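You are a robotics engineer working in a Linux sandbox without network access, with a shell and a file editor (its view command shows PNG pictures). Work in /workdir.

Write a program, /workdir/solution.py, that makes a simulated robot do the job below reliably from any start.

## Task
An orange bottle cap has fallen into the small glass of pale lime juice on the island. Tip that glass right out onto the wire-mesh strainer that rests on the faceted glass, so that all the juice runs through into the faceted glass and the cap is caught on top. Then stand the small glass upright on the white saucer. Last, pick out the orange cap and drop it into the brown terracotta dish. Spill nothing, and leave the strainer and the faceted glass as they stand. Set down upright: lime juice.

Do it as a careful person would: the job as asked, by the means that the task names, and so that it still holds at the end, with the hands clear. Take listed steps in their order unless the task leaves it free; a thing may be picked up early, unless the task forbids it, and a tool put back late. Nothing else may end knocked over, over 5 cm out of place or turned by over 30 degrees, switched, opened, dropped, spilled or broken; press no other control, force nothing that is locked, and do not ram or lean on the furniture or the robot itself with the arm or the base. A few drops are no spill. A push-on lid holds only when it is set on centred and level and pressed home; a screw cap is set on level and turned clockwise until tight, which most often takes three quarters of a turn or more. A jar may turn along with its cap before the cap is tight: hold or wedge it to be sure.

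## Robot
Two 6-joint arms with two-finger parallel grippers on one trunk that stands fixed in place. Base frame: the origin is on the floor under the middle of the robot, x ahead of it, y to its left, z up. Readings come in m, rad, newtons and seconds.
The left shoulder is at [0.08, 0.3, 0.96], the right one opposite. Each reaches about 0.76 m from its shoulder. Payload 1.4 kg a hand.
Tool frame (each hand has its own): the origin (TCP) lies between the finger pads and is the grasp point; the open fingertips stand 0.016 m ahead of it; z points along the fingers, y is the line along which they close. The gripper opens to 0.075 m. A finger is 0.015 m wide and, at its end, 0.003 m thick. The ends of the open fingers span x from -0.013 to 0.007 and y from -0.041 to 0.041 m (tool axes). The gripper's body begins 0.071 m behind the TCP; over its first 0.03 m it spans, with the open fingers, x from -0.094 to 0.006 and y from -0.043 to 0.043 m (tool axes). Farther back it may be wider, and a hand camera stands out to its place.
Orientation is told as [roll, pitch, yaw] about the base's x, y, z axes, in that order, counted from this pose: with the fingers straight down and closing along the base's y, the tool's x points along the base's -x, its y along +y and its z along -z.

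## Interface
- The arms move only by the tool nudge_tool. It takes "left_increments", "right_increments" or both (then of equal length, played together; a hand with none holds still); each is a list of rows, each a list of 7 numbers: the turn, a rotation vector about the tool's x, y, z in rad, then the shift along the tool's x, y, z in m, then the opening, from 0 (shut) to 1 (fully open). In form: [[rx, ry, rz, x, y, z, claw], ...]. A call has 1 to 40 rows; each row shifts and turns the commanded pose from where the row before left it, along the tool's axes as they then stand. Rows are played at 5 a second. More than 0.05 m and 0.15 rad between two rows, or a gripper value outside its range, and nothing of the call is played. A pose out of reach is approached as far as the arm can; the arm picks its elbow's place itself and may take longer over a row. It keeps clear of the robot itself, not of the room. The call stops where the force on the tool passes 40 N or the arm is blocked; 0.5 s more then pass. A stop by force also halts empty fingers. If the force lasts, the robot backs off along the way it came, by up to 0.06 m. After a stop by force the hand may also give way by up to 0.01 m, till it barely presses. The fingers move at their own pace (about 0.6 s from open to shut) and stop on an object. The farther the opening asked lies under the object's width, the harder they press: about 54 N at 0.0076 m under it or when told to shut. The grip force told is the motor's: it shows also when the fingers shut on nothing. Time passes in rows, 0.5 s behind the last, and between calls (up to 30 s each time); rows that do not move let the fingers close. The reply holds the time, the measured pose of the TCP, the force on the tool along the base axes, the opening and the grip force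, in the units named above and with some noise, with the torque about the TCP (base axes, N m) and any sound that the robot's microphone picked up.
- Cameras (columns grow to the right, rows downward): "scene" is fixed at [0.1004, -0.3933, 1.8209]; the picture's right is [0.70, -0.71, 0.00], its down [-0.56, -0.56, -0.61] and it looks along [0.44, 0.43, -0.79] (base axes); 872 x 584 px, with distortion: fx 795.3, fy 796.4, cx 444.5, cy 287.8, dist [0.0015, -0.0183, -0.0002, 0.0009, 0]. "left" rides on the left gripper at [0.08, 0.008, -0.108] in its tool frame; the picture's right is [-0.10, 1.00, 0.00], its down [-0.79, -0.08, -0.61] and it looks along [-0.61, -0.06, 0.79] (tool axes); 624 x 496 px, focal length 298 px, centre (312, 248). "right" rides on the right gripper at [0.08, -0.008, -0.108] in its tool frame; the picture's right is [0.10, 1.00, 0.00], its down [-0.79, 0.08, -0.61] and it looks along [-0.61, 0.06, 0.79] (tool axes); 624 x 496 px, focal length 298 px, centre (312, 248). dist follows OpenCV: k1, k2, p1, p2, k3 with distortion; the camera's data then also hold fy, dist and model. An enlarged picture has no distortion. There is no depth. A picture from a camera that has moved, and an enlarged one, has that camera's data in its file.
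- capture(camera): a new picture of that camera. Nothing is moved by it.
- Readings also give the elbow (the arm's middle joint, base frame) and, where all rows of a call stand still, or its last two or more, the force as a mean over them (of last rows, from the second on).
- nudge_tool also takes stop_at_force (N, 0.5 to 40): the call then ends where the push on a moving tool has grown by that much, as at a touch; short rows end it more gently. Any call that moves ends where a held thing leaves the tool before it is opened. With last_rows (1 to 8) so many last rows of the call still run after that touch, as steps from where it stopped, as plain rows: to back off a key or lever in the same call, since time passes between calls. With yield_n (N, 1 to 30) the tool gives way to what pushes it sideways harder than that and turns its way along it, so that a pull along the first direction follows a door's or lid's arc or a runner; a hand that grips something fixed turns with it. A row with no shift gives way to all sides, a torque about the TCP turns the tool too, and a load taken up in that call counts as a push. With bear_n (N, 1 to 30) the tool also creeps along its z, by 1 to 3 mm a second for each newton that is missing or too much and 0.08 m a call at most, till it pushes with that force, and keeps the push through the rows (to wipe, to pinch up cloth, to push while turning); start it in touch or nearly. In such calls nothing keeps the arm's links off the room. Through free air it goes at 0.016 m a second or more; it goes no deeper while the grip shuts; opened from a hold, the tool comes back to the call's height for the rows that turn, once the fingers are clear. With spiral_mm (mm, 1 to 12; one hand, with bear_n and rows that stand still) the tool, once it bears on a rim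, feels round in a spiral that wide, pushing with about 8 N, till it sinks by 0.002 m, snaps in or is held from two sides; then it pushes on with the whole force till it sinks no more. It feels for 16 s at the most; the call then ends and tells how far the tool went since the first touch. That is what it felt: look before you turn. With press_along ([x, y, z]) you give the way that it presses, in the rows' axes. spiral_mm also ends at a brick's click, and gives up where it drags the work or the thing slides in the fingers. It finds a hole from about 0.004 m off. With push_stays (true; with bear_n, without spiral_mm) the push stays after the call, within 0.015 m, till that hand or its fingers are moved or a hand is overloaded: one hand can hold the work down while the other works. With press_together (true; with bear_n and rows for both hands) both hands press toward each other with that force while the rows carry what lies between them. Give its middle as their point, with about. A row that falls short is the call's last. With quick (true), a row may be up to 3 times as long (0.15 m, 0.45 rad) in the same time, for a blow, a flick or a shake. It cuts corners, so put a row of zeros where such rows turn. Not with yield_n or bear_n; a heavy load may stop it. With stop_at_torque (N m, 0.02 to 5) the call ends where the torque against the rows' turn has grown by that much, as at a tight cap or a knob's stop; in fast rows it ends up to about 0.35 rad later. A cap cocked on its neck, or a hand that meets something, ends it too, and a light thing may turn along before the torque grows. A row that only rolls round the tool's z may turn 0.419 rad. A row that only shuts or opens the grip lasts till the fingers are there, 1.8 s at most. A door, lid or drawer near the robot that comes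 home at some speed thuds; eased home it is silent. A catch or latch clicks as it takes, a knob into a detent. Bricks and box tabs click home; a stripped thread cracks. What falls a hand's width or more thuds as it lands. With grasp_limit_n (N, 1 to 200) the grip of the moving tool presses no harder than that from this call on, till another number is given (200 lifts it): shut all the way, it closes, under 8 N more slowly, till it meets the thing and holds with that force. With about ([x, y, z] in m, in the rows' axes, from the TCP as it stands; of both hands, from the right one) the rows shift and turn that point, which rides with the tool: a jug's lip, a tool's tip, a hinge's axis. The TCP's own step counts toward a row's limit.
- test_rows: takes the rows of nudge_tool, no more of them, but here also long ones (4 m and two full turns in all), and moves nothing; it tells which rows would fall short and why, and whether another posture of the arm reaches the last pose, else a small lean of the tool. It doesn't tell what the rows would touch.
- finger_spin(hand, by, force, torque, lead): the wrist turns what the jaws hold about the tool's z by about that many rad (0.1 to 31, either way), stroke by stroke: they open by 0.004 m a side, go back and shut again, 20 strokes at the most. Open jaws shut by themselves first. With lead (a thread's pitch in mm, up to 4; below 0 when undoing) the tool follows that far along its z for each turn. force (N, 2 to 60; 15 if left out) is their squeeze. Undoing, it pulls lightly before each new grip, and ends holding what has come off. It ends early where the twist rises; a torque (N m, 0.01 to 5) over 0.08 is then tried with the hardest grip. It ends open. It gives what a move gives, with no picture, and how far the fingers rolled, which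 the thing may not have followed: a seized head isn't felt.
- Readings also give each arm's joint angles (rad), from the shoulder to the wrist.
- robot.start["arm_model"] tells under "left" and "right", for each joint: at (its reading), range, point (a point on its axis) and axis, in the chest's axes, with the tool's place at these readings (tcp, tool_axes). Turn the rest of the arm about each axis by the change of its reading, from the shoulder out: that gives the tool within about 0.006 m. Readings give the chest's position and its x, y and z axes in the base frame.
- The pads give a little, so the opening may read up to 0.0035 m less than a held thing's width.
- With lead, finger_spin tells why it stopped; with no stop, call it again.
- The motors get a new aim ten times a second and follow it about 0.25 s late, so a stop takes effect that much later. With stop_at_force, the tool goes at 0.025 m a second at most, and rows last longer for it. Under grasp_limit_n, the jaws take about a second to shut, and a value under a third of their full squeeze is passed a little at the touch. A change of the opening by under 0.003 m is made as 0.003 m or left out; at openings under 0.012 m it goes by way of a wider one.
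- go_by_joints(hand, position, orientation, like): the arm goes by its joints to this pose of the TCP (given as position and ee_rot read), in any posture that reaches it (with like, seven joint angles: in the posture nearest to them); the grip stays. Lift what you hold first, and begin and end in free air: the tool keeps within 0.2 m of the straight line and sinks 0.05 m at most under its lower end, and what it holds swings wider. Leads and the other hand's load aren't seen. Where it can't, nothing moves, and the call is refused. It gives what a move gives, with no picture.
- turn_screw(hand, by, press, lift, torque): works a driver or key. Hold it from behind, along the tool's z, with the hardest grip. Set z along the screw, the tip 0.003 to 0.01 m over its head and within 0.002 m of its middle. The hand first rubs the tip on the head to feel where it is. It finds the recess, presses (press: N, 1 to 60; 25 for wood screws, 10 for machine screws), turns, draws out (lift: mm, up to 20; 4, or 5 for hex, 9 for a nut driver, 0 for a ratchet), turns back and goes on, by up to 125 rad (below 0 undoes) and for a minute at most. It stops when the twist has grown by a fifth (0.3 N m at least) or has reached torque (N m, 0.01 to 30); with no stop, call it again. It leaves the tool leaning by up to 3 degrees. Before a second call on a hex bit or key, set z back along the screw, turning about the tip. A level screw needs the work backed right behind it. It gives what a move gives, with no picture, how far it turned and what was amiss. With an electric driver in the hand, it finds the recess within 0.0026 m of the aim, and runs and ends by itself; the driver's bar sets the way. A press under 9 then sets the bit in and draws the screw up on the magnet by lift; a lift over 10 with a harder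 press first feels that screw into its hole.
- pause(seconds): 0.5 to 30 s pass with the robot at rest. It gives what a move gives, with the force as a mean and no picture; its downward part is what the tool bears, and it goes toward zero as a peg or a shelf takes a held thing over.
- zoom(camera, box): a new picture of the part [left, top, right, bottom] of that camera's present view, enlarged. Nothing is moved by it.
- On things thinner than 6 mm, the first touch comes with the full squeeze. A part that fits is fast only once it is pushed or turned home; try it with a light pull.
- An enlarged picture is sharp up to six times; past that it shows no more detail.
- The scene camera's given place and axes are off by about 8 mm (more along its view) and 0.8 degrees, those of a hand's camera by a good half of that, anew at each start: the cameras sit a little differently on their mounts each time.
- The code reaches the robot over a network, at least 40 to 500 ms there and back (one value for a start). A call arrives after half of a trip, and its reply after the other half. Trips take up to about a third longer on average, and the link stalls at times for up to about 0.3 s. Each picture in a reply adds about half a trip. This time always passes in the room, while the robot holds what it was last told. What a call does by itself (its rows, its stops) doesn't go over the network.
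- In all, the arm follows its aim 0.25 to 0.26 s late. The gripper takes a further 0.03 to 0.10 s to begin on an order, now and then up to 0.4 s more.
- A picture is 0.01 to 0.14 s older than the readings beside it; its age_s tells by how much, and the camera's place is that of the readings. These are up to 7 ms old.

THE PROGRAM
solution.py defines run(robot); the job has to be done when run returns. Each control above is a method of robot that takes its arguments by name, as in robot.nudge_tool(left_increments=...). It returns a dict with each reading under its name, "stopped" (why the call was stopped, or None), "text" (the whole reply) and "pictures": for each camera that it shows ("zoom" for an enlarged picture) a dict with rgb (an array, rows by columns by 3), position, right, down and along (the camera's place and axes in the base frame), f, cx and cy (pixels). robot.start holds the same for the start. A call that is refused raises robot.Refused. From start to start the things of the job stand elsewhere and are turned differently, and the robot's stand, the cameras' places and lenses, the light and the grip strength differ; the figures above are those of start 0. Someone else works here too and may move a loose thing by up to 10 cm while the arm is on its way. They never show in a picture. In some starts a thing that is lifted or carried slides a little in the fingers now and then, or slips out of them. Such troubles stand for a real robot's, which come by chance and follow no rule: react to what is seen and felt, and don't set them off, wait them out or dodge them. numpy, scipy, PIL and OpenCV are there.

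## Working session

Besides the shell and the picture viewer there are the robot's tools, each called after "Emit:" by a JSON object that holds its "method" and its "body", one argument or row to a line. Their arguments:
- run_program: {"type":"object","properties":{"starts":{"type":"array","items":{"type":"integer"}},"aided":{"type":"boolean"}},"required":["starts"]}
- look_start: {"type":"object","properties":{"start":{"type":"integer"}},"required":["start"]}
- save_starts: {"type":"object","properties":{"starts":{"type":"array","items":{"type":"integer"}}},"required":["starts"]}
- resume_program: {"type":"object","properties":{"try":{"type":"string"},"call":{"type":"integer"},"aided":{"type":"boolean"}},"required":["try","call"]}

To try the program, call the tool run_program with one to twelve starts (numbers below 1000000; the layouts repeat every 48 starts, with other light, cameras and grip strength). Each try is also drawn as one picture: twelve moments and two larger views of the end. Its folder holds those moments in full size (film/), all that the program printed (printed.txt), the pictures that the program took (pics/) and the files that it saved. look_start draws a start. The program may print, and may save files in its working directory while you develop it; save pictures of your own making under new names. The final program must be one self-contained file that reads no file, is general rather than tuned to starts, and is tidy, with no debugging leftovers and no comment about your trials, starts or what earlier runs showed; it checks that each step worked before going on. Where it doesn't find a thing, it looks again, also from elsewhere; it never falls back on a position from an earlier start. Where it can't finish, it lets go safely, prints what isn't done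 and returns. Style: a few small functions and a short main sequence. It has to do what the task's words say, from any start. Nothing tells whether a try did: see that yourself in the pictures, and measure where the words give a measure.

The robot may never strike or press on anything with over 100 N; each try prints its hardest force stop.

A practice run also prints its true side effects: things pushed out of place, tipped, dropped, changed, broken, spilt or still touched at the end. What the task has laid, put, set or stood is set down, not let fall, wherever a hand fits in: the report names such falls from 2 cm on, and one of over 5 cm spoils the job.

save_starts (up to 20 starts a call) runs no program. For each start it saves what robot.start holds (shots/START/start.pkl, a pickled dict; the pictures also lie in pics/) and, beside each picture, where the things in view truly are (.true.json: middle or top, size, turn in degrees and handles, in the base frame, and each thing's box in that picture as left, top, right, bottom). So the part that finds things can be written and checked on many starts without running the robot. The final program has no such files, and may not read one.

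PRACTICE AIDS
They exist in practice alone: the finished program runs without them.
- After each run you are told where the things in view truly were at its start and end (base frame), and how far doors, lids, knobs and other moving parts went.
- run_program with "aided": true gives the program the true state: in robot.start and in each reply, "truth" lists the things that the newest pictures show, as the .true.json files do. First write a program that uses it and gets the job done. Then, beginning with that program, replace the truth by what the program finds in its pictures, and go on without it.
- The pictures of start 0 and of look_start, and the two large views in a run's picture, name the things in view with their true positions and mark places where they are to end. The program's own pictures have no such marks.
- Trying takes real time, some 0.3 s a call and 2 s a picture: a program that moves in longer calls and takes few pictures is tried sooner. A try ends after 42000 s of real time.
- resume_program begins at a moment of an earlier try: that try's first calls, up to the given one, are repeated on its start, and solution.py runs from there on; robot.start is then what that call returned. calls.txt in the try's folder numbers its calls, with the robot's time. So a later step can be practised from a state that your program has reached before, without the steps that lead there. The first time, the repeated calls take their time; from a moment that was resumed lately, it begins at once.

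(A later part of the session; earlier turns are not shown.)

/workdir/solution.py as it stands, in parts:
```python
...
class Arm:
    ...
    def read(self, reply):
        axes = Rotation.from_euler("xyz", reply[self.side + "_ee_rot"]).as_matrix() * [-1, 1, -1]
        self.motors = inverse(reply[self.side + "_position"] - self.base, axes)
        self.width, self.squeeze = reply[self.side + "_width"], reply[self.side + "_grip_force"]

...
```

```bash
cd /workdir; sed -n 920,1330p solution.py
```

```text
    arm = job.arm
    if cap_near(View(arm, "scene"), job.floor("strainer") + CAP_RADIUS * Z) is None:
        if (View(arm, arm.side).zoom(arm.pose()[0], 0.035).layers["orange"] > 1).mean() > 0.02:
            job.emptied = False
            raise Trouble("the cap is still in the glass")
        print("The cap is not to be seen on the strainer.")


def way_to_saucer(job, hold):
    """The way down to the saucer's middle or, at full stretch, to a little short of it."""
    floor = job.floor("saucer")
    hold, shorts = (FOOT_FIRST, np.linspace(0, 0.028, 8)) if hold == HOLDS[-1] else (hold, [0, 0.005])
    ways = (way_in(job, floor - short * unit(floor - job.arm.base), hold) for short in shorts)
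    return next((way[::-1] for way in ways if way is not None), None)


def stand_on_saucer(job):
    def suits(hold):
        return way_to_saucer(job, hold) is not None

    def worth():
        able = bool(holds_in_reach(job)) and any(map(suits, HOLDS))
        return able - max(norm(job.floor("saucer") - job.arm.base), 0.7)

    if job.hold and not suits(job.hold):
        put_aside(job)
    if not job.hold:
        choose_arm(job, worth, 0.025)
    fetch_glass(job, suits)
    lift_glass(job)
    stand_glass(job, approach(job, "saucer", lambda: way_to_saucer(job, job.hold))[::-1])
    locate(job, "saucer")
    if norm(job.spots["glass"] - job.spots["saucer"]) > 0.03:
        job.loose = True
        raise Trouble("the glass does not stand in the middle of the saucer")


# ------------------------------------------------------------------ the cap

CAP_RADIUS, CAP_LENGTH, CAP_FORCE = 0.0155, 0.0235, 10
CAP_LEAST = 0.012  # fingers that shut further than this do not hold the cap
CAP_RIMS = circles((CAP_RADIUS, -CAP_LENGTH / 2), (CAP_RADIUS, CAP_LENGTH / 2), count=24)
Cap = namedtuple("Cap", "middle axis")
Pinch = namedtuple("Pinch", "margin q width held")


def cap_near(view, point):
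    """Roughly where a close-up of a point shows the cap, or None."""
    if view.shows(point):
        view = view.zoom(point, 0.06)
        if (patch := view.orange_patch(point, 0.04)) is not None:
            return view.level(view.ray(patch.mean(0)), point[2])
    return None


def spot_cap(job, first):
    """Roughly where the cap lies: in the thing named, in the strainer or the dish, or on the island."""
    likely = [job.floor(name) + CAP_RADIUS * Z for name in dict.fromkeys([first, "strainer", "dish"])]
    low = job.foot("strainer") + CAP_RADIUS * Z
    for view in look_around(job, likely[:1]):
        patch = view.orange_patch(low, 0.55)
        stray = [] if patch is None else [view.level(view.ray(patch.mean(0)), low[2])]
        for point in likely + [point for point in stray if norm(point - list(BASES.values())).min() < 0.72]:
            if (place := cap_near(view, point)) is not None:
                return place
    raise Trouble("the cap is nowhere to be seen")


def cap_outline(view, guess, window):
    """The corners of the cap's orange outside, and of its dark inside as seen through a round window."""
    patch = view.orange_patch(guess, 0.035)
    if patch is None:
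        return None
    blue = cv2.GaussianBlur(view.data["rgb"][..., 2], (0, 0), 0.0004 * view.scale(guess))
    inside = cv2.fillConvexPoly(0 * blue, view.pixels(window + circles((0.029, 0))).astype(np.int32), 1)
    mask = cv2.fillConvexPoly(inside * (blue < 0.55 * np.percentile(blue[inside > 0], 70)), patch, 1)
    brush = cv2.getStructuringElement(cv2.MORPH_ELLIPSE, (2 * int(0.002 * view.scale(guess)) + 1,) * 2)
    parts = cv2.connectedComponents(cv2.fillConvexPoly(cv2.morphologyEx(mask, cv2.MORPH_OPEN, brush), patch, 1))[1]
    return cv2.convexHull(np.argwhere(parts.T == parts.T[tuple(patch[0])]))[:, 0]


def fit_cap(job, views, guess):
    """The cap's middle and axis, fitted to its outlines, of which the strainer's ring may hide parts."""
    ring, sides = job.floor("strainer") + RING_HEIGHT * Z, circles((1, 0), count=32)[:, :2].T
    caught = guess[2] > job.table + 0.05
    outlines = []
    for view in views:
        if (patch := cap_outline(view, guess, ring if caught else guess)) is not None:
            crossings = np.array([view.level(view.ray(pixel), ring[2]) for pixel in patch[(patch @ sides).argmax(0)]])
            outlines.append((view, (patch @ sides).max(0), caught & (norm(crossings - ring) > 0.0275)))
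    if not outlines:
        raise Trouble("the cap is not in plain view")

    def worth(x):
        rims = placed(CAP_RIMS, x[:, :3], aim(x[:, 3], x[:, 4]))
        cost = abs(rims[..., 2].min(1) - (job.floor("strainer")[2] if caught else job.table)) / 0.005
        for view, seen, hidden in outlines:
            gaps = ((view.pixels(rims) @ sides).max(1) - seen) / view.scale(guess)
            cost += (np.log1p(abs(gaps) / 0.0005) * np.where(gaps < 0, 2, ~hidden)).mean(1)
        return -cost - np.minimum(abs(np.sin(2 * x[:, 3])) / 2, 0.15)

    fits = [optimise(worth, [*guess, pitch, yaw], [0.003, 0.003, 0.002, 0.1, 0.6 + pitch])
            for pitch, yaw in [(0, 0), (0, 1.6), (0.7, 0), (0.7, 3.1), (1.57, 0)]]
    x = max(fits, key=lambda fit: fit[0])[1]
    return Cap(x[:3], aim(*x[3:])[:, 2])


def measure_cap(job):
    guess = spot_cap(job, "strainer")
    return fit_cap(job, close_ups(job, guess, 0.06), guess)


def hand_pose(job, point, x):
    """Joints, position and axes for parameters: offset from a point, pitch, yaw aside, roll."""
    position = point + x[..., :3]
    axes = aim(x[..., 3], bearing(point - job.arm.base) + x[..., 4]) @ turn(Z, x[..., 5])
    return job.arm.solve(position, axes), position, axes


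def plan_pinch(job, cap):
    """The pinch on the cap with the widest margin: beside it, around the fingers and in depth."""
    def judge(x):
        q, position, axes = hand_pose(job, cap.middle, x)
        held = np.einsum("...i,...ij->...j", cap.middle - position, axes)
        skew = np.arccos(np.minimum(abs(axes[..., 1] @ cap.axis), 1))
        beside = np.clip(x[..., 6], 0.003, 0.008)
        half = CAP_LENGTH / 2 * np.cos(skew) + CAP_RADIUS * np.sin(skew) + abs(held[..., 1]) + beside
        short = beyond(np.maximum(held[..., 0] - 0.006, held @ [-0.78, 0, 0.62] - 0.014), held[..., 2] - 0.015)
        bite = np.interp(skew / DEG, [0, 25, 50], [0.009, 0.007, 0.004]) - short
        tips = placed(np.multiply.outer(half, [Y, -Y]) + 0.015 * Z, position, axes)
        margin = np.min([beside, 0.045 - 2 * half, bite, held[..., 2], job.room(q, width=2 * half) + 0.0015,
                         job.distance(tips - 0.007 * Z).min(-1) - 0.001], 0)
        leeway = job.arm.leeway(q)
        unsteady = 0.015 * np.maximum(0.2 - leeway, 0) + 0.1 * np.maximum(-leeway, 0)
        askew = 0.003 * np.sin(2 * skew) + 0.02 * axes[..., 2, 1]**2
        return Pinch(margin - unsteady - askew, q, 2 * half, Cap(held * [1, 0, 1], cap.axis @ axes))

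    spread = [0.006, 0.006, 0.006, 0.4, 0.5, 0.8, 0.002]
    return judge(optimise(lambda x: judge(x).margin, [0, 0, 0.012, 0.8, 0, 0, 0.004], spread)[1])


def plan_release(job, floor, held, axis=None):
    """Postures above and low over a floor, for letting go of the cap within 2 cm of its middle
    and, if an axis is given, turned as nearly as possible to lie along it."""
    def worth(x, weight):
        q, position, axes = hand_pose(job, floor, x)
        offset, slant = position + axes @ held.middle - floor, axes[..., 2, 1]
        faults = [0.006 - job.room(q, cap=held, width=0.042), -0.1 * job.arm.leeway(q),
                  norm(offset[..., :2]) - 0.02, 0.05 * (abs(slant) - 0.6)]
        cost = offset[..., 2] + 0.5 * norm(offset[..., :2]) + 0.02 * slant**2 + 20 * np.maximum(faults, 0).sum(0)
        return -cost if axis is None else weight * (axes @ held.axis @ axis)**2 - cost

    best = optimise(lambda x: worth(x, 0.04), [0, 0, 0.05, 0.6, 0, 0], [0.015, 0.015, 0.015, 0.4, 0.3, 0.5])[1]
    q = hand_pose(job, floor, best)[0]
    return [job.arm.raised(q, 0.07), q] if worth(best, 0) > -0.068 else None


def crosswise(job, arm):
    """The cap as an arm can best pinch it on the strainer: lying across the arm."""
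    middle = job.floor("strainer") + CAP_RADIUS * Z
    return Cap(middle, unit(np.cross(middle - arm.base, Z)))


def cap_worth(job, cap):
    """The margin of the arm's pinch. An arm that is short of the dish can only hand the cap over."""
    pinch = plan_pinch(job, cap)
    if plan_release(job, job.floor("dish"), pinch.held):
        return min(pinch.margin, 0.004)
    job.swap_arms()
    second = plan_pinch(job, crosswise(job, job.arm))
    job.swap_arms()
    return min(pinch.margin, max(second.margin, 0.002), 0.004) - 0.0025


def take_cap(job):
    arm, cap = job.arm, measure_cap(job)
    choose_arm(job, lambda: cap_worth(job, cap), 0.0007 * (1 - job.misses))
    if job.arm is not arm:
        arm, cap = job.arm, measure_cap(job)
    pinch = plan_pinch(job, cap)
    if pinch.margin < -0.008:
        raise Trouble("the cap is out of reach")
    above, hover = arm.raised(pinch.q, 0.065), arm.raised(pinch.q, 0.025)
    travel(job, above)
    arm.grip(pinch.width)
    arm.follow([above, hover], 0.4)
    arm.settle(hover, 0.001)
    arm.lower(hover, arm.raised(pinch.q, -0.001 * job.misses))
    arm.grip(0, CAP_FORCE)
    if arm.width > CAP_LEAST:
        arm.play([hover], 0.2)
    if not CAP_LEAST < arm.width < 0.04:
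        job.misses = min(job.misses + 1, 3)
        raise Trouble("the fingers missed the cap")
    job.cap, job.pickup = pinch.held, [above, arm.raised(pinch.q, 0.005)]
    arm.play([above], 0.3)


def release_cap(job, way):
    arm = job.arm
    if arm.width < CAP_LEAST:
        raise Trouble("the cap is no longer in the fingers")
    arm.follow(way, 0.4)
    arm.settle(way[1], 0.003, 2)
    arm.grip(max(arm.width + 0.008, 0.042))
    job.cap = None
    arm.play(way[:1], 0.4)
    arm.grip(OPEN)
    withdraw(job)


def hand_over(job):
    """Leave the cap for the other arm: lying across it on the strainer, or else upright on the island."""
    across = crosswise(job, job.other_arm)
    goals = [(place, Z) for place in free_places(job, job.other_arm.base)]
    if abs(job.arm.pose(job.pickup[-1])[1][2] @ job.cap.axis) < 0.9 and norm(across.middle - job.other_arm.base) < 0.72:
        goals.insert(0, (job.floor("strainer"), across.axis))
    for floor, axis in goals:
        if way := plan_release(job, floor, job.cap, axis):
            travel(job, way[0])
            return release_cap(job, way)
    raise Trouble("there is no place to hand the cap over")


def move_cap(job):
    def to_dish():
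        return plan_release(job, job.floor("dish"), job.cap)

    for _ in range(4):
        if not job.cap:
            if norm(spot_cap(job, "dish") - job.floor("dish")) < 0.04:
                return
            take_cap(job)
        if to_dish():
            release_cap(job, approach(job, "dish", to_dish))
        else:
            hand_over(job)
        survey(job)
    raise Trouble("the cap is not in the dish")


# ------------------------------------------------------------------ a fallen glass

BELLY = 0.031  # the height at which the glass is widest
GLASS_SIDE = np.array([(np.interp(z, [0, BELLY, 0.0725], [0.023, 0.029, 0.027]), 0, z)
                       for z in np.linspace(0, 0.072, 13)])
GLASS_LINES = np.vstack([GLASS_SIDE, GLASS_RIM, GLASS_SIDE[::-1] * [-1, 1, 1], circles((-0.021, 0.006), count=24)])


def spot_fallen(job):
    """Roughly where the glass has come to rest: where the scene shows new detail, or else where it fell."""
    withdraw(job)
    view, fell = View(job.arm, "scene"), job.foot("glass") + BELLY * Z
    before, now = (abs(cv2.GaussianBlur(image, (0, 0), 0.8) - cv2.GaussianBlur(image, (0, 0), 2))
                   for image in (job.scene.layers["light"], view.layers["light"]))
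    news = cv2.GaussianBlur(np.clip(now - 2 * cv2.dilate(before, None), 0, 0.3), (0, 0), 0.02 * view.scale(fell))
    cv2.circle(news, view.pixels(job.floor("strainer")).astype(int), int(0.06 * view.scale(fell)), 0, cv2.FILLED)
    places = job.spots["glass"] + grid(span(0.25, 0.004), span(0.25, 0.004), [job.table + 0.05])
    news = cv2.remap(news, view.pixels(places)[None], None, cv2.INTER_LINEAR)[0]
    return places[news.argmax()] if news.max() > 0.02 else fell


def fit_glass(job, views, guess):
    """The middle of the glass's belly and its axes, fitted to the lines of its rim, sides and foot."""
    def pose(x):
        up = np.interp(norm(x[..., :2] - job.spots["saucer"][:2]), [0.02, 0.06, 0.1], [0.036, 0.042, 0.03])
        return np.stack([x[..., 0], x[..., 1], job.table + up], -1), turn(Z, x[..., 3]) @ turn(Y, x[..., 2])

    def worth(x):
        middle, axes = pose(x)
        axis, scores = axes[..., 2], []
        for view, grain in zip(views, grains):
            side = unit(np.cross(axis, middle - view.place))
            lines = placed(GLASS_LINES - BELLY * Z, middle, np.stack([side, np.cross(axis, side), axis], -1))
            pixels = view.pixels(lines)
            seen, steps = cv2.remap(grain, pixels, None, cv2.INTER_LINEAR), np.gradient(pixels, axis=1)
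            along = seen[..., 0] * np.cos(2 * bearing(steps)) + seen[..., 1] * np.sin(2 * bearing(steps))
            scores.append(np.average(along, 1, np.clip(norm(steps), 0.1, 0.006 * view.scale(guess))))
        return np.mean(scores, 0)

    grains = [view.grain(guess, 0.002) for view in views]
    groups = (grid(*(guess[:2, None] + span(0.054, 0.003)), [tilt], [toward])
              for tilt, toward in [(0, 0), *grid([18 * DEG], BEARINGS[::60]), *grid([85 * DEG], BEARINGS[::20])])
    starts = np.array([group[worth(group).argmax()] for group in groups])
    starts = [optimise(worth, x, [0.003, 0.003, 0.1, 0.1])[1] for x in starts[np.argsort(-worth(starts))[:10]]]
    grains = [view.grain(guess, 0.0006) for view in views]
    return pose(max((optimise(worth, x, [0.002, 0.002, 0.05, 0.05]) for x in starts), key=lambda fit: fit[0])[1])


def way_down(arm, q):
    """Postures down to a given one with the glass midway between the fingers, and last a lifted one."""
    goal, closing = arm.pose(q)[0], arm.pose(q)[1][:, 1]
    position, axes = arm.pose(np.array([arm.raised(q, 0.08), arm.raised(q, 0.04)]))
    return [*arm.solve(position - np.outer((position - goal) @ closing, closing), axes), q, arm.raised(q, 0.03)]


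def plan_rescue(job, middle, glass):
    """A deep hold across the fallen glass, as like the usual one as may be, and the way to it."""
    tries = grid(span(np.pi, 3 * DEG), BELLY + np.r_[-20:30:8] / 1000, [-0.006, 0, 0.006], span(np.pi, 6 * DEG))
    pitch, height, ahead, spin = tries.T
    axes = glass @ aim(pitch, spin)
    offset = np.c_[-ahead * np.cos(spin), -ahead * np.sin(spin), height - BELLY] @ glass.T
    q = job.arm.solve(middle + offset, axes)
    cost = abs(pitch - HOLDS[0].pitch) + abs(axes[:, 2, 1]) + 200 * norm(offset + 0.005 * Z)
    reached = np.flatnonzero(job.arm.leeway(q) > 0)
    if not len(reached) or (room := job.room(q[reached], ignore=["glass"])).max() < 0:
        raise Trouble("the fallen glass is out of reach")
    best = reached[np.argmax(np.minimum(room, 0.007) - 0.001 * cost[reached])]
    return Hold(*tries[best, :3]), way_down(job.arm, q[best])


def plan_righting(job):
    """The way to leave the held glass so nearly upright that it stands or, failing that,
    lying near the arm with its mouth turned away, where it can be taken better."""
    arm, (foot, held) = job.arm, glass_in_hand(job.hold)
    toward, spin = grid(span(np.pi, 10 * DEG), span(np.pi, 6 * DEG)).T
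    for tilt in np.array([0, 8, 16, 24, 78]) * DEG:
        axes = turn(Z, toward) @ turn(Y, tilt) @ turn(Z, spin) @ held.T
        for place in free_places(job, arm.base) - 0.02 * job.edge[1]:
            q = arm.solve(place + GLASS_SIDE[0, 0] * np.sin(tilt) * Z - axes @ foot, axes)
            order = np.argsort(-np.cos(toward - bearing(place - arm.base)) + 0.1 * abs(axes[:, 2, 1]))
            q = q[order][arm.leeway(q[order]) > 0]
            if len(q):
                for posture in q[(job.room(q) > 0.006) & (job.room(q, job.hold) > -0.003)]:
                    return way_down(arm, posture)
    return job.pickup


def right_glass(job):
    """See how the glass has come to rest, and stand it up if it leans or lies."""
    for _ in range(4):
        if not job.hold:
            guess = spot_fallen(job)
            middle, axes = fit_glass(job, close_ups(job, guess, 0.1), guess)
            job.spots["glass"], job.loose = middle * [1, 1, 0], axes[2, 2] < np.cos(10 * DEG)
            if not job.loose:
                return
            hold, way = plan_rescue(job, middle, axes)
            travel(job, way[0])
            take_glass(job, hold, way)
        way = plan_righting(job)
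        travel(job, way[-1])
        set_down(job, way)
    raise Trouble("the glass will not stand up")


# ------------------------------------------------------------------ the job

STEPS = {"strain the juice": strain_juice, "stand the glass on the saucer": stand_on_saucer,
         "put the cap in the dish": move_cap}


def recover(job):
    """After trouble: see whether the hand still holds its load, and get clear."""
    arm = job.arm
    arm.read(arm.robot.pause(seconds=1))
    if job.hold and arm.squeeze < 3:
        job.leave_glass()
    if arm.width < CAP_LEAST:
        job.cap = None
    if not (job.hold or job.cap):
        arm.grip(min(arm.width + 0.012, OPEN))
        arm.play([arm.raised(arm.q, 0.07)], 0.4)
        arm.grip(OPEN)
    withdraw(job)


def attempt(job, step, tries=8):
    for count in range(tries):
        try:
            if count:
                recover(job)
            if job.loose:
                right_glass(job)
            if not job.calibrated or count == tries // 2 and not (job.hold or job.cap):
                calibrate(job)
            survey(job)
            step(job)
            return True
        except (Trouble, job.arm.robot.Refused) as trouble:
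            print(f"Trouble: {trouble}.")
    return False


def let_go(job):
    """Put whatever is still held back where it was taken from, and draw the hand clear."""
    recover(job)
    if job.hold:
        set_down(job, job.pickup)
    if job.cap:
        travel(job, job.pickup[0])
        release_cap(job, job.pickup)


def run(robot):
    job, left = Job(robot), list(STEPS)
    try:
        for arm in job.other_arm, job.arm:
            arm.play([np.r_[arm.q[0], arm.rest[1:]], arm.rest])
        while left and attempt(job, STEPS[left[0]]):
            left.pop(0)
        if left:
            let_go(job)
    except (Trouble, robot.Refused) as trouble:
        print(f"Trouble: {trouble}.")
    if left:
        print("Not done: " + "; ".join(left) + ".")
```

```bash
cd /workdir; python - <<'E'
import ast,re,collections
s=open('solution.py').read()
t=ast.parse(s)
names=set()
for n in ast.walk(t):
    if isinstance(n,(ast.FunctionDef,ast.ClassDef)): names.add(n.name)
    if isinstance(n,ast.Name) and isinstance(n.ctx,ast.Store): names.add(n.id)
    if isinstance(n,ast.Attribute) and isinstance(n.ctx,ast.Store): names.add(n.attr)
    if isinstance(n,ast.arg): names.add(n.arg)
for n in sorted(names):
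    if len(re.findall(r'\b'+n+r'\b',s))<2: print('once',n)
for f in ast.walk(t):
    if isinstance(f,ast.FunctionDef):
        st={n.id for n in ast.walk(f) if isinstance(n,ast.Name) and isinstance(n.ctx,ast.Store)}|{a.arg for a in f.args.args}
        ld={n.id for n in ast.walk(f) if isinstance(n,ast.Name) and isinstance(n.ctx,ast.Load)}
        u=st-ld-{'_'}
        if u: print(f.name,u)
        if f.end_lineno-f.lineno>36: print('long',f.name,f.end_lineno-f.lineno)
E
```

```text
raised {'self'}
```

Emit:
{"method": "run_program", "body": {
  "starts": [1022,1023,1024,1025,1026,1027,1028,1029,1030,1031,1032,1033],
  "aided": false
}}

```text
start 1022: the program ran to its end; ended at 262 s after 151 calls; force stops 0; side effects: none; picture: runs/051_start1022/film.png
truly, at the start (base frame, m): lime juice glass middle [0.483, -0.259, 0.962], turned -88.0 degrees; faceted glass middle [0.459, -0.004, 0.971], turned -135.0 degrees; salt saucer top [0.627, -0.319, 0.933], turned 171.0 degrees; bottle cap middle [0.482, -0.259, 0.945], turned -88.0 degrees; terracotta dish middle [0.609, 0.098, 0.946], turned 135.0 degrees; saucer middle [0.627, -0.319, 0.936], turned 171.0 degrees; tea strainer middle [0.506, -0.017, 1.018], turned 165.0 degrees; right middle island unit door middle [0.449, -0.205, 0.519], turned to 0.0 degrees (shut 0.0, open 108.0); left middle island unit door middle [0.438, 0.083, 0.519], turned to 0.0 degrees (shut 0.0, open 108.0); top left island unit drawer middle [0.619, 0.527, 0.789], slid to 0.0 (shut 0.0, open 0.475)
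truly, at the end (base frame, m): lime juice glass middle [0.627, -0.319, 0.969], turned -105.0 degrees; faceted glass middle [0.459, -0.004, 0.971], turned -135.0 degrees; bottle cap middle [0.617, 0.099, 0.949], turned 13.0 degrees; terracotta dish middle [0.609, 0.098, 0.946], turned 135.0 degrees
truly, parts that move: right middle island unit door turns from 0 (shut) to 108 (open) degrees: 0 at the start, 0 to 0 on the way, 0 at the end; left middle island unit door turns from 0 (shut) to 108 (open) degrees: 0 at the start, 0 to 0 on the way, 0 at the end; top left island unit drawer slides from 0 (shut) to 475 (open) mm: 0 at the start, 0 to 0 on the way, 0 at the end

start 1023: the program ran to its end; ended at 358 s after 178 calls; force stops 0; side effects: none; picture: runs/051_start1023/film.png
truly, at the start (base frame, m): lime juice glass middle [0.517, -0.14, 0.96], turned -88.0 degrees; faceted glass middle [0.527, 0.037, 0.969], turned 137.0 degrees; salt saucer top [0.682, -0.226, 0.93], turned -103.0 degrees; terracotta dish middle [0.604, 0.229, 0.943], turned 16.0 degrees; tea strainer middle [0.516, -0.01, 1.015], turned 77.0 degrees; saucer middle [0.682, -0.226, 0.934], turned -103.0 degrees; left middle island unit door middle [0.474, 0.203, 0.516], turned to 0.0 degrees (shut 0.0, open 108.0)
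truly, at the end (base frame, m): lime juice glass middle [0.682, -0.227, 0.966], turned -148.0 degrees; faceted glass middle [0.527, 0.037, 0.969], turned 137.0 degrees; salt saucer top [0.682, -0.226, 0.93], turned -103.0 degrees; bottle cap middle [0.6, 0.248, 0.941], turned 113.0 degrees; terracotta dish middle [0.604, 0.229, 0.943], turned 16.0 degrees
truly, parts that move: left middle island unit door turns from 0 (shut) to 108 (open) degrees: 0 at the start, 0 to 0 on the way, 0 at the end; right middle island unit door turns from 0 (shut) to 108 (open) degrees: 0 at the start, 0 to 0 on the way, 0 at the end

start 1024: the program ran to its end; ended at 278 s after 156 calls; force stops 0; side effects: none; picture: runs/051_start1024/film.png
truly, at the start (base frame, m): lime juice glass middle [0.471, -0.253, 0.952], turned -83.0 degrees; faceted glass middle [0.424, -0.114, 0.961], turned 88.0 degrees; salt saucer top [0.643, -0.221, 0.922], turned -85.0 degrees; bottle cap middle [0.471, -0.253, 0.934], turned -83.0 degrees; terracotta dish middle [0.531, 0.136, 0.935], turned -24.0 degrees; tea strainer middle [0.381, -0.137, 1.007], turned 28.0 degrees; saucer middle [0.643, -0.221, 0.926], turned -85.0 degrees; right middle island unit door middle [0.434, -0.201, 0.508], turned to 0.0 degrees (shut 0.0, open 108.0); top left island unit drawer middle [0.547, 0.542, 0.778], slid to 0.0 (shut 0.0, open 0.475); shot glass middle [0.622, 0.606, 0.946], turned -83.0 degrees
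truly, at the end (base frame, m): lime juice glass middle [0.644, -0.221, 0.958], turned -82.0 degrees; faceted glass middle [0.424, -0.114, 0.961], turned 88.0 degrees; bottle cap middle [0.539, 0.149, 0.933], turned 108.0 degrees; terracotta dish middle [0.531, 0.136, 0.935], turned -24.0 degrees
truly, parts that move: right middle island unit door turns from 0 (shut) to 108 (open) degrees: 0 at the start, 0 to 0 on the way, 0 at the end; top left island unit drawer slides from 0 (shut) to 475 (open) mm: 0 at the start, 0 to 0 on the way, 0 at the end

start 1025: the program ran to its end; ended at 360 s after 208 calls; force stops 0; side effects: none; picture: runs/051_start1025/film.png
truly, at the start (base frame, m): lime juice glass middle [0.546, -0.28, 0.954], turned -88.0 degrees; faceted glass middle [0.52, -0.093, 0.963], turned 168.0 degrees; salt saucer top [0.693, -0.382, 0.924], turned 88.0 degrees; terracotta dish middle [0.517, 0.242, 0.938], turned 72.0 degrees; tea strainer middle [0.535, -0.139, 1.009], turned 108.0 degrees; saucer middle [0.693, -0.382, 0.928], turned 88.0 degrees; right middle island unit door middle [0.513, -0.225, 0.51], turned to 0.0 degrees (shut 0.0, open 108.0); top left island unit drawer middle [0.692, 0.504, 0.781], slid to 0.0 (shut 0.0, open 0.475)
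truly, at the end (base frame, m): lime juice glass middle [0.694, -0.383, 0.96], turned -110.0 degrees; faceted glass middle [0.52, -0.093, 0.963], turned 168.0 degrees; salt saucer top [0.693, -0.382, 0.924], turned 88.0 degrees; bottle cap middle [0.516, 0.24, 0.94], turned -44.0 degrees; terracotta dish middle [0.517, 0.242, 0.938], turned 72.0 degrees
truly, parts that move: right middle island unit door turns from 0 (shut) to 108 (open) degrees: 0 at the start, 0 to 0 on the way, 0 at the end; top left island unit drawer slides from 0 (shut) to 475 (open) mm: 0 at the start, 0 to 0 on the way, 0 at the end
Trouble: the glass slid down in the fingers.
Trouble: stopped in row 5 (right hand): the held thing left the tool; the commanded pose is now the measured one.

start 1026: the program ran to its end; ended at 280 s after 144 calls; force stops 0; side effects: none; picture: runs/051_start1026/film.png
truly, at the start (base frame, m): lime juice glass middle [0.537, -0.298, 0.962], turned -84.0 degrees; faceted glass middle [0.484, -0.053, 0.971], turned 174.0 degrees; salt saucer top [0.697, -0.336, 0.933], turned -130.0 degrees; bottle cap middle [0.537, -0.298, 0.944], turned -84.0 degrees; terracotta dish middle [0.453, 0.208, 0.946], turned -81.0 degrees; tea strainer middle [0.503, -0.097, 1.018], turned 114.0 degrees; top left island unit drawer middle [0.626, 0.495, 0.789], slid to 0.0 (shut 0.0, open 0.475); saucer middle [0.697, -0.336, 0.936], turned -130.0 degrees; right middle island unit door middle [0.501, -0.245, 0.519], turned to 0.0 degrees (shut 0.0, open 108.0); second left island unit drawer middle [0.626, 0.495, 0.644], slid to 0.0 (shut 0.0, open 0.475)
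truly, at the end (base frame, m): lime juice glass middle [0.697, -0.337, 0.969], turned -87.0 degrees; faceted glass middle [0.484, -0.053, 0.971], turned 174.0 degrees; salt saucer top [0.697, -0.336, 0.933], turned -130.0 degrees; bottle cap middle [0.449, 0.218, 0.949], turned -150.0 degrees; terracotta dish middle [0.453, 0.208, 0.946], turned -81.0 degrees
truly, parts that move: top left island unit drawer slides from 0 (shut) to 475 (open) mm: 0 at the start, 0 to 0 on the way, 0 at the end; right middle island unit door turns from 0 (shut) to 108 (open) degrees: 0 at the start, 0 to 0 on the way, 0 at the end; second left island unit drawer slides from 0 (shut) to 475 (open) mm: 0 at the start, 0 to 0 on the way, 0 at the end

start 1027: the program ran to its end; ended at 304 s after 152 calls; force stops 0; side effects: none; picture: runs/051_start1027/film.png
truly, at the start (base frame, m): lime juice glass middle [0.563, -0.258, 0.948], turned -88.0 degrees; faceted glass middle [0.53, 0.085, 0.957], turned 42.0 degrees; salt saucer top [0.708, -0.237, 0.919], turned 125.0 degrees; bottle cap middle [0.563, -0.258, 0.931], turned -88.0 degrees; terracotta dish middle [0.665, 0.082, 0.932], turned 180.0 degrees; tea strainer middle [0.484, 0.1, 1.004], turned -19.0 degrees; saucer middle [0.708, -0.237, 0.922], turned 125.0 degrees; top left island unit drawer middle [0.709, 0.526, 0.775], slid to 0.0 (shut 0.0, open 0.475); right middle island unit door middle [0.531, -0.203, 0.505], turned to 0.0 degrees (shut 0.0, open 108.0)
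truly, at the end (base frame, m): lime juice glass middle [0.709, -0.241, 0.955], turned -88.0 degrees; faceted glass middle [0.53, 0.085, 0.957], turned 42.0 degrees; bottle cap middle [0.665, 0.066, 0.935], turned -125.0 degrees; terracotta dish middle [0.665, 0.082, 0.932], turned 180.0 degrees
truly, parts that move: top left island unit drawer slides from 0 (shut) to 475 (open) mm: 0 at the start, 0 to 0 on the way, 0 at the end; right middle island unit door turns from 0 (shut) to 108 (open) degrees: 0 at the start, 0 to 0 on the way, 0 at the end

start 1028: the program ran to its end; ended at 304 s after 179 calls; force stops 0; side effects: none; picture: runs/051_start1028/film.png
truly, at the start (base frame, m): lime juice glass middle [0.521, -0.304, 0.96], turned -92.0 degrees; faceted glass middle [0.578, -0.166, 0.969], turned -12.0 degrees; salt saucer top [0.682, -0.388, 0.93], turned 36.0 degrees; terracotta dish middle [0.656, 0.04, 0.944], turned -84.0 degrees; tea strainer middle [0.563, -0.12, 1.016], turned -72.0 degrees; saucer middle [0.682, -0.388, 0.934], turned 36.0 degrees; right middle island unit door middle [0.491, -0.247, 0.517], turned to 0.0 degrees (shut 0.0, open 108.0); top left island unit drawer middle [0.71, 0.471, 0.787], slid to 0.0 (shut 0.0, open 0.475)
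truly, at the end (base frame, m): lime juice glass middle [0.681, -0.386, 0.966], turned -106.0 degrees; faceted glass middle [0.578, -0.166, 0.969], turned -12.0 degrees; bottle cap middle [0.659, 0.044, 0.942], turned 24.0 degrees; terracotta dish middle [0.656, 0.04, 0.944], turned -84.0 degrees
truly, parts that move: right middle island unit door turns from 0 (shut) to 108 (open) degrees: 0 at the start, 0 to 0 on the way, 0 at the end; top left island unit drawer slides from 0 (shut) to 475 (open) mm: 0 at the start, 0 to 0 on the way, 0 at the end
Trouble: the glass slid down in the fingers.

start 1029: the program ran to its end; ended at 497 s after 272 calls; force stops 0; side effects: none; picture: runs/051_start1029/film.png
truly, at the start (base frame, m): lime juice glass middle [0.526, -0.271, 0.953], turned -90.0 degrees; faceted glass middle [0.545, -0.121, 0.962], turned 47.0 degrees; salt saucer top [0.705, -0.301, 0.923], turned -17.0 degrees; bottle cap middle [0.526, -0.271, 0.935], turned -90.0 degrees; terracotta dish middle [0.639, 0.136, 0.937], turned 69.0 degrees; tea strainer middle [0.498, -0.11, 1.008], turned -13.0 degrees; saucer middle [0.705, -0.301, 0.927], turned -17.0 degrees; right middle island unit door middle [0.494, -0.215, 0.509], turned to 0.0 degrees (shut 0.0, open 108.0)
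truly, at the end (base frame, m): lime juice glass middle [0.708, -0.3, 0.959], turned -88.0 degrees; faceted glass middle [0.545, -0.121, 0.962], turned 47.0 degrees; salt saucer top [0.705, -0.301, 0.923], turned -17.0 degrees; bottle cap middle [0.642, 0.135, 0.939], turned -11.0 degrees; terracotta dish middle [0.639, 0.136, 0.937], turned 69.0 degrees
truly, parts that move: right middle island unit door turns from 0 (shut) to 108 (open) degrees: 0 at the start, 0 to 0 on the way, 0 at the end
Trouble: the glass keeps sliding in the fingers.
Trouble: the glass slid down in the fingers.

start 1030: the program ran to its end; ended at 357 s after 190 calls; force stops 0; side effects: none; picture: runs/051_start1030/film.png
truly, at the start (base frame, m): lime juice glass middle [0.544, -0.235, 0.948], turned -94.0 degrees; faceted glass middle [0.635, -0.013, 0.957], turned -15.0 degrees; salt saucer top [0.73, -0.169, 0.918], turned -178.0 degrees; bottle cap middle [0.544, -0.235, 0.93], turned -94.0 degrees; terracotta dish middle [0.618, 0.271, 0.932], turned -11.0 degrees; tea strainer middle [0.623, 0.034, 1.004], turned -75.0 degrees; saucer middle [0.73, -0.169, 0.922], turned -178.0 degrees; top left island unit drawer middle [0.764, 0.532, 0.775], slid to 0.0 (shut 0.0, open 0.475); left middle island unit door middle [0.537, 0.111, 0.505], turned to 0.0 degrees (shut 0.0, open 108.0)
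truly, at the end (base frame, m): lime juice glass middle [0.729, -0.169, 0.954], turned -92.0 degrees; faceted glass middle [0.635, -0.013, 0.957], turned -15.0 degrees; salt saucer top [0.73, -0.169, 0.918], turned -178.0 degrees; bottle cap middle [0.614, 0.274, 0.93], turned -118.0 degrees; terracotta dish middle [0.618, 0.271, 0.932], turned -11.0 degrees
truly, parts that move: top left island unit drawer slides from 0 (shut) to 475 (open) mm: 0 at the start, 0 to 0 on the way, 0 at the end; left middle island unit door turns from 0 (shut) to 108 (open) degrees: 0 at the start, 0 to 0 on the way, 0 at the end; right middle island unit door turns from 0 (shut) to 108 (open) degrees: 0 at the start, 0 to 0 on the way, 0 at the end; right island unit drawer slides from 0 (shut) to 475 (open) mm: 0 at the start, 0 to 0 on the way, 0 at the end; second left island unit drawer slides from 0 (shut) to 475 (open) mm: 0 at the start, 0 to 0 on the way, 0 at the end

start 1031: the program ran to its end; ended at 555 s after 308 calls; force stops 0; side effects: none; picture: runs/051_start1031/film.png
truly, at the start (base frame, m): lime juice glass middle [0.566, -0.098, 0.961], turned -91.0 degrees; faceted glass middle [0.544, 0.212, 0.97], turned -4.0 degrees; salt saucer top [0.749, -0.053, 0.931], turned -18.0 degrees; terracotta dish middle [0.665, 0.208, 0.944], turned 92.0 degrees; tea strainer middle [0.523, 0.256, 1.016], turned -64.0 degrees; right island unit drawer middle [0.725, -0.482, 0.788], slid to 0.0 (shut 0.0, open 0.475); saucer middle [0.749, -0.053, 0.935], turned -18.0 degrees; left middle island unit door middle [0.543, 0.246, 0.517], turned to 0.0 degrees (shut 0.0, open 108.0)
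truly, at the end (base frame, m): lime juice glass middle [0.759, -0.066, 0.967], turned -111.0 degrees; faceted glass middle [0.544, 0.212, 0.97], turned -4.0 degrees; bottle cap middle [0.674, 0.19, 0.946], turned 118.0 degrees; terracotta dish middle [0.665, 0.208, 0.944], turned 92.0 degrees; tea strainer middle [0.524, 0.255, 1.016], turned -65.0 degrees
truly, parts that move: right island unit drawer slides from 0 (shut) to 475 (open) mm: 0 at the start, 0 to 0 on the way, 0 at the end; left middle island unit door turns from 0 (shut) to 108 (open) degrees: 0 at the start, 0 to 0 on the way, 0 at the end; right middle island unit door turns from 0 (shut) to 108 (open) degrees: 0 at the start, 0 to 0 on the way, 0 at the end
Trouble: the glass is out of reach.

start 1032: the program ran to its end; ended at 294 s after 170 calls; force stops 0; side effects: none; picture: runs/051_start1032/film.png
truly, at the start (base frame, m): lime juice glass middle [0.545, -0.276, 0.95], turned -89.0 degrees; faceted glass middle [0.665, -0.055, 0.959], turned 104.0 degrees; salt saucer top [0.693, -0.255, 0.92], turned 165.0 degrees; bottle cap middle [0.545, -0.276, 0.932], turned -89.0 degrees; terracotta dish middle [0.545, 0.193, 0.933], turned 169.0 degrees; saucer middle [0.693, -0.255, 0.924], turned 165.0 degrees; tea strainer middle [0.63, -0.089, 1.005], turned 44.0 degrees; top left island unit drawer middle [0.705, 0.506, 0.776], slid to 0.0 (shut 0.0, open 0.475); right middle island unit door middle [0.513, -0.22, 0.506], turned to 0.0 degrees (shut 0.0, open 108.0); second left island unit drawer middle [0.705, 0.506, 0.632], slid to 0.0 (shut 0.0, open 0.475)
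truly, at the end (base frame, m): lime juice glass middle [0.695, -0.255, 0.956], turned -81.0 degrees; faceted glass middle [0.665, -0.055, 0.959], turned 104.0 degrees; salt saucer top [0.693, -0.255, 0.92], turned 165.0 degrees; bottle cap middle [0.543, 0.193, 0.936], turned 32.0 degrees; terracotta dish middle [0.545, 0.193, 0.933], turned 169.0 degrees
truly, parts that move: top left island unit drawer slides from 0 (shut) to 475 (open) mm: 0 at the start, 0 to 0 on the way, 0 at the end; right middle island unit door turns from 0 (shut) to 108 (open) degrees: 0 at the start, 0 to 0 on the way, 0 at the end; second left island unit drawer slides from 0 (shut) to 475 (open) mm: 0 at the start, 0 to 0 on the way, 0 at the end

start 1033: the program ran to its end; ended at 690 s after 346 calls; force stops 0; side effects: none; picture: runs/051_start1033/film.png
truly, at the start (base frame, m): lime juice glass middle [0.533, -0.183, 0.952], turned -96.0 degrees; faceted glass middle [0.529, -0.051, 0.961], turned 33.0 degrees; salt saucer top [0.697, -0.251, 0.923], turned -175.0 degrees; bottle cap middle [0.533, -0.183, 0.934], turned -96.0 degrees; terracotta dish middle [0.647, 0.168, 0.936], turned 125.0 degrees; tea strainer middle [0.486, -0.029, 1.008], turned -27.0 degrees; saucer middle [0.697, -0.251, 0.926], turned -175.0 degrees; left middle island unit door middle [0.54, 0.162, 0.509], turned to 0.0 degrees (shut 0.0, open 108.0)
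truly, at the end (base frame, m): lime juice glass middle [0.694, -0.251, 0.959], turned -98.0 degrees; faceted glass middle [0.529, -0.051, 0.961], turned 33.0 degrees; bottle cap middle [0.64, 0.171, 0.934], turned -118.0 degrees; terracotta dish middle [0.647, 0.168, 0.936], turned 125.0 degrees
truly, parts that move: left middle island unit door turns from 0 (shut) to 108 (open) degrees: 0 at the start, 0 to 0 on the way, 0 at the end; right middle island unit door turns from 0 (shut) to 108 (open) degrees: 0 at the start, 0 to 0 on the way, 0 at the end
Trouble: stopped in row 3 (right hand): the held thing left the tool; the commanded pose is now the measured one.
Trouble: stopped in row 3 (right hand): the held thing left the tool; the commanded pose is now the measured one.
Trouble: the fingers missed the cap.
Trouble: stopped in row 34 (right hand): the held thing left the tool; the commanded pose is now the measured one.
```

View /workdir/runs/051_start1033/film.png

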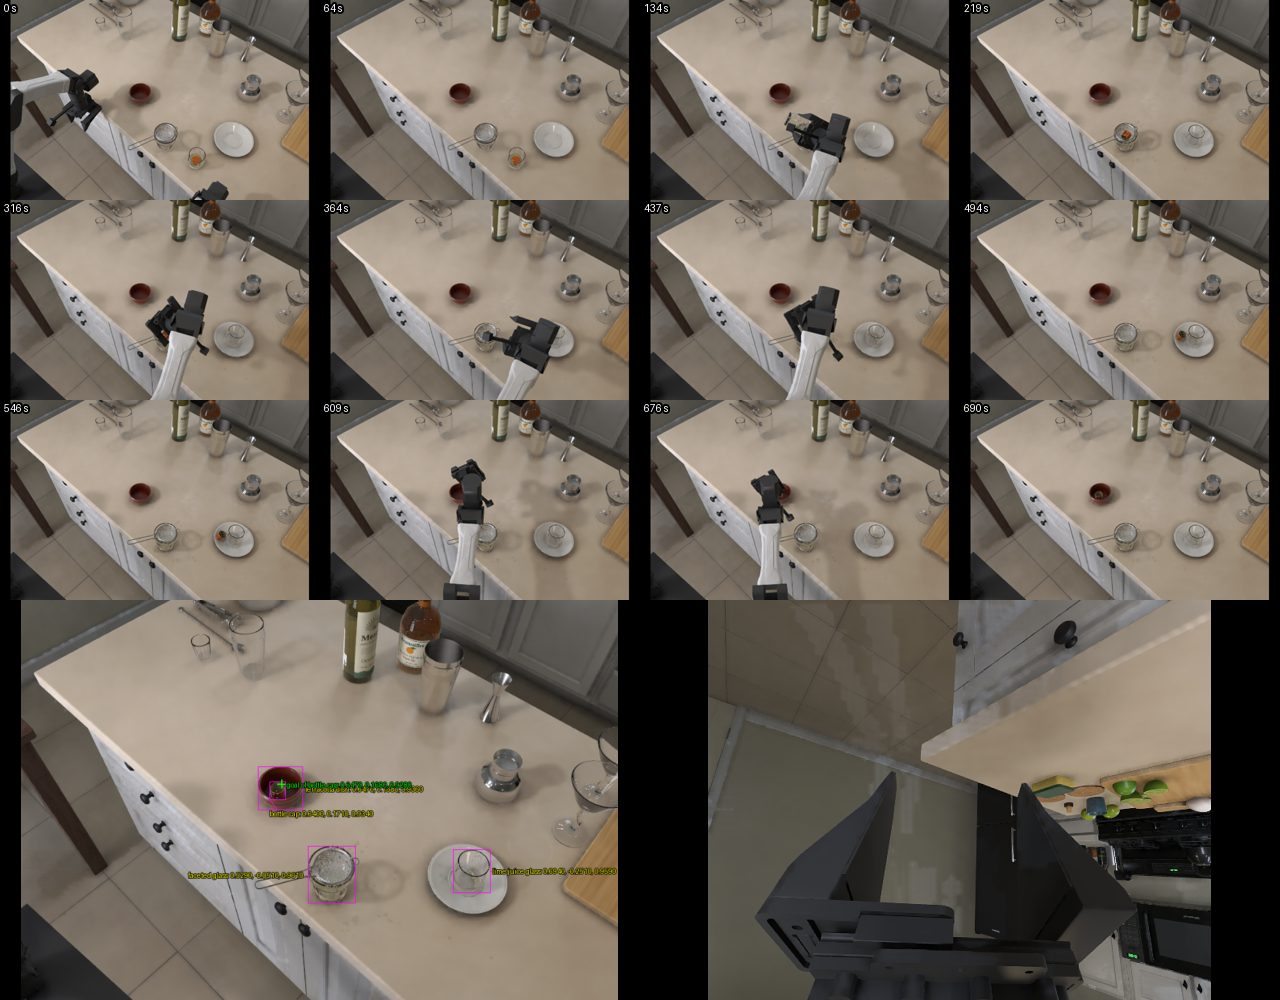

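View /workdir/runs/051_start1031/film.png

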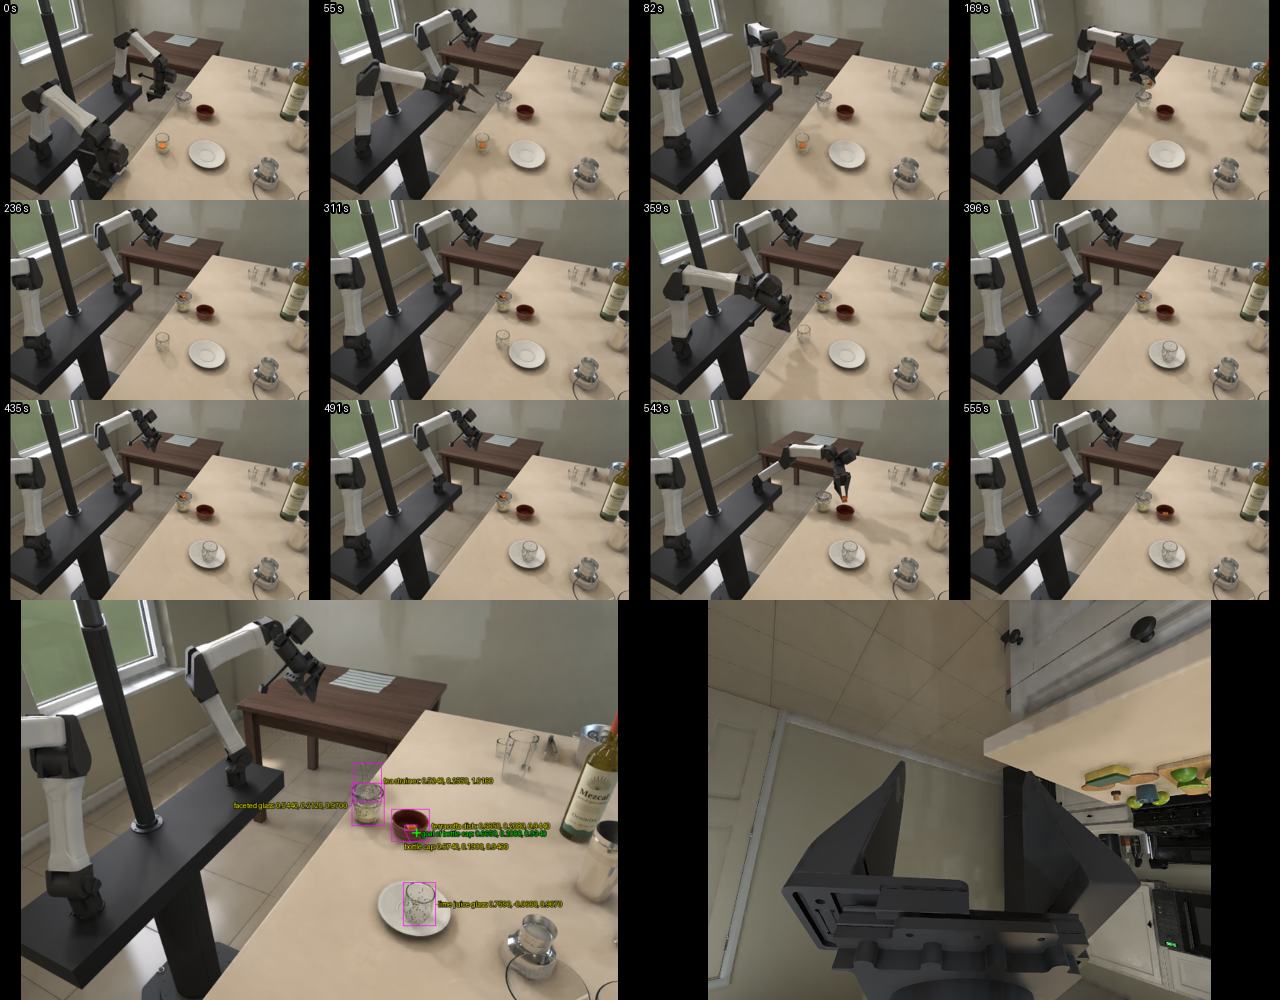

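```bash
cd /workdir/runs; ls 051_start1033 051_start1033/film; ls 051_start1033/pics | grep png | tr '\n' ' '; echo; grep -n -i -E "left the tool|thud|sound" 051_start10*/calls.txt | cut -c1-260; head -5 051_start1033/calls.txt | cut -c1-250
```

```text
051_start1033:
calls.txt
film
film.png
pics
printed.txt
solution.py

051_start1033/film:
00_0s.png
01_64s.png
02_134s.png
03_219s.png
04_316s.png
05_364s.png
06_437s.png
07_494s.png
08_546s.png
09_609s.png
10_676s.png
11_690s.png
000_left.png 000_right.png 000_scene.png 004_scene.png 005_zoom.png 006_scene.png 007_zoom.png 008_scene.png 009_zoom.png 010_scene.png 011_zoom.png 012_scene.png 017_right.png 020_right.png 023_right.png 027_right.png 030_right.png 032_right.png 037_scene.png 041_scene.png 042_zoom.png 059_scene.png 060_zoom.png 062_right.png 063_zoom.png 068_scene.png 069_zoom.png 071_right.png 072_zoom.png 094_scene.png 095_zoom.png 096_scene.png 106_scene.png 107_zoom.png 110_scene.png 111_zoom.png 126_scene.png 127_zoom.png 134_scene.png 135_zoom.png 136_scene.png 137_zoom.png 138_scene.png 139_scene.png 140_zoom.png 141_zoom.png 142_scene.png 143_zoom.png 144_scene.png 145_zoom.png 149_right.png 150_zoom.png 153_right.png 154_zoom.png 173_scene.png 174_scene.png 175_zoom.png 176_zoom.png 177_scene.png 178_zoom.png 179_scene.png 180_zoom.png 182_right.png 183_zoom.png 189_right.png 190_zoom.png 211_scene.png 212_scene.png 213_zoom.png 214_zoom.png 215_scene.png 216_zoom.png 217_scene.png 218_zoom.png 222_right.png 223_zoom.png 227_right.png 228_zoom.png 243_scene.png 244_scene.png 245_zoom.png 246_zoom.png 247_scene.png 248_zoom.png 249_scene.png 250_zoom.png 253_right.png 254_zoom.png 257_right.png 258_zoom.png 275_scene.png 276_zoom.png 277_right.png 278_zoom.png 289_scene.png 290_zoom.png 291_scene.png 292_zoom.png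 293_scene.png 294_zoom.png 295_scene.png 296_zoom.png 297_scene.png 301_right.png 305_right.png 307_right.png 310_right.png 313_right.png 315_right.png 318_scene.png 319_scene.png 320_zoom.png 321_zoom.png 322_zoom.png 323_scene.png 324_zoom.png 325_zoom.png 326_zoom.png 327_scene.png 328_zoom.png 331_right.png 332_zoom.png 335_right.png 336_zoom.png 356_scene.png 357_zoom.png 358_right.png 359_zoom.png 364_scene.png 365_zoom.png 380_scene.png 381_scene.png 382_zoom.png 
1 4.6 s nudge_tool
2 9.1 s nudge_tool
3 9.2 s capture
4 11.8 s zoom
5 12.2 s capture
```

```bash
cd /workdir/runs/051_start1033; sed -n 225,262p calls.txt | tr '\n' ';'; python - <<'E'
from PIL import Image
fs=['275_scene','276_zoom','277_right','278_zoom','289_scene','290_zoom']
W,H=520,380
im=Image.new('RGB',(3*W,2*H))
for i,f in enumerate(fs):
    im.paste(Image.open(f'pics/{f}.png').resize((W,H)),(i%3*W,i//3*H))
im.save('/workdir/dev/m1033.png')
E
```

```text
225 412.4 s zoom;226 421.4 s nudge_tool;227 422.4 s nudge_tool;228 422.6 s capture;229 422.8 s zoom;230 436.9 s nudge_tool;231 438.3 s nudge_tool;232 439.8 s nudge_tool;233 440.6 s nudge_tool;234 441.5 s nudge_tool;235 443.1 s nudge_tool;236 444.0 s nudge_tool;237 446.0 s nudge_tool;238 447.6 s nudge_tool;239 449.2 s nudge_tool;240 458.9 s nudge_tool;241 462.6 s nudge_tool;242 463.4 s nudge_tool;243 464.3 s nudge_tool;244 464.4 s capture;245 464.6 s zoom;246 464.9 s capture;247 465.1 s zoom;248 473.7 s nudge_tool;249 475.4 s pause;250 476.8 s nudge_tool;251 478.7 s nudge_tool;252 480.3 s nudge_tool;253 486.8 s nudge_tool;254 487.6 s nudge_tool;255 488.5 s nudge_tool;256 489.6 s nudge_tool;257 489.7 s capture;258 491.9 s zoom;259 492.1 s capture;260 494.1 s zoom;261 494.3 s capture;262 496.6 s zoom;
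```

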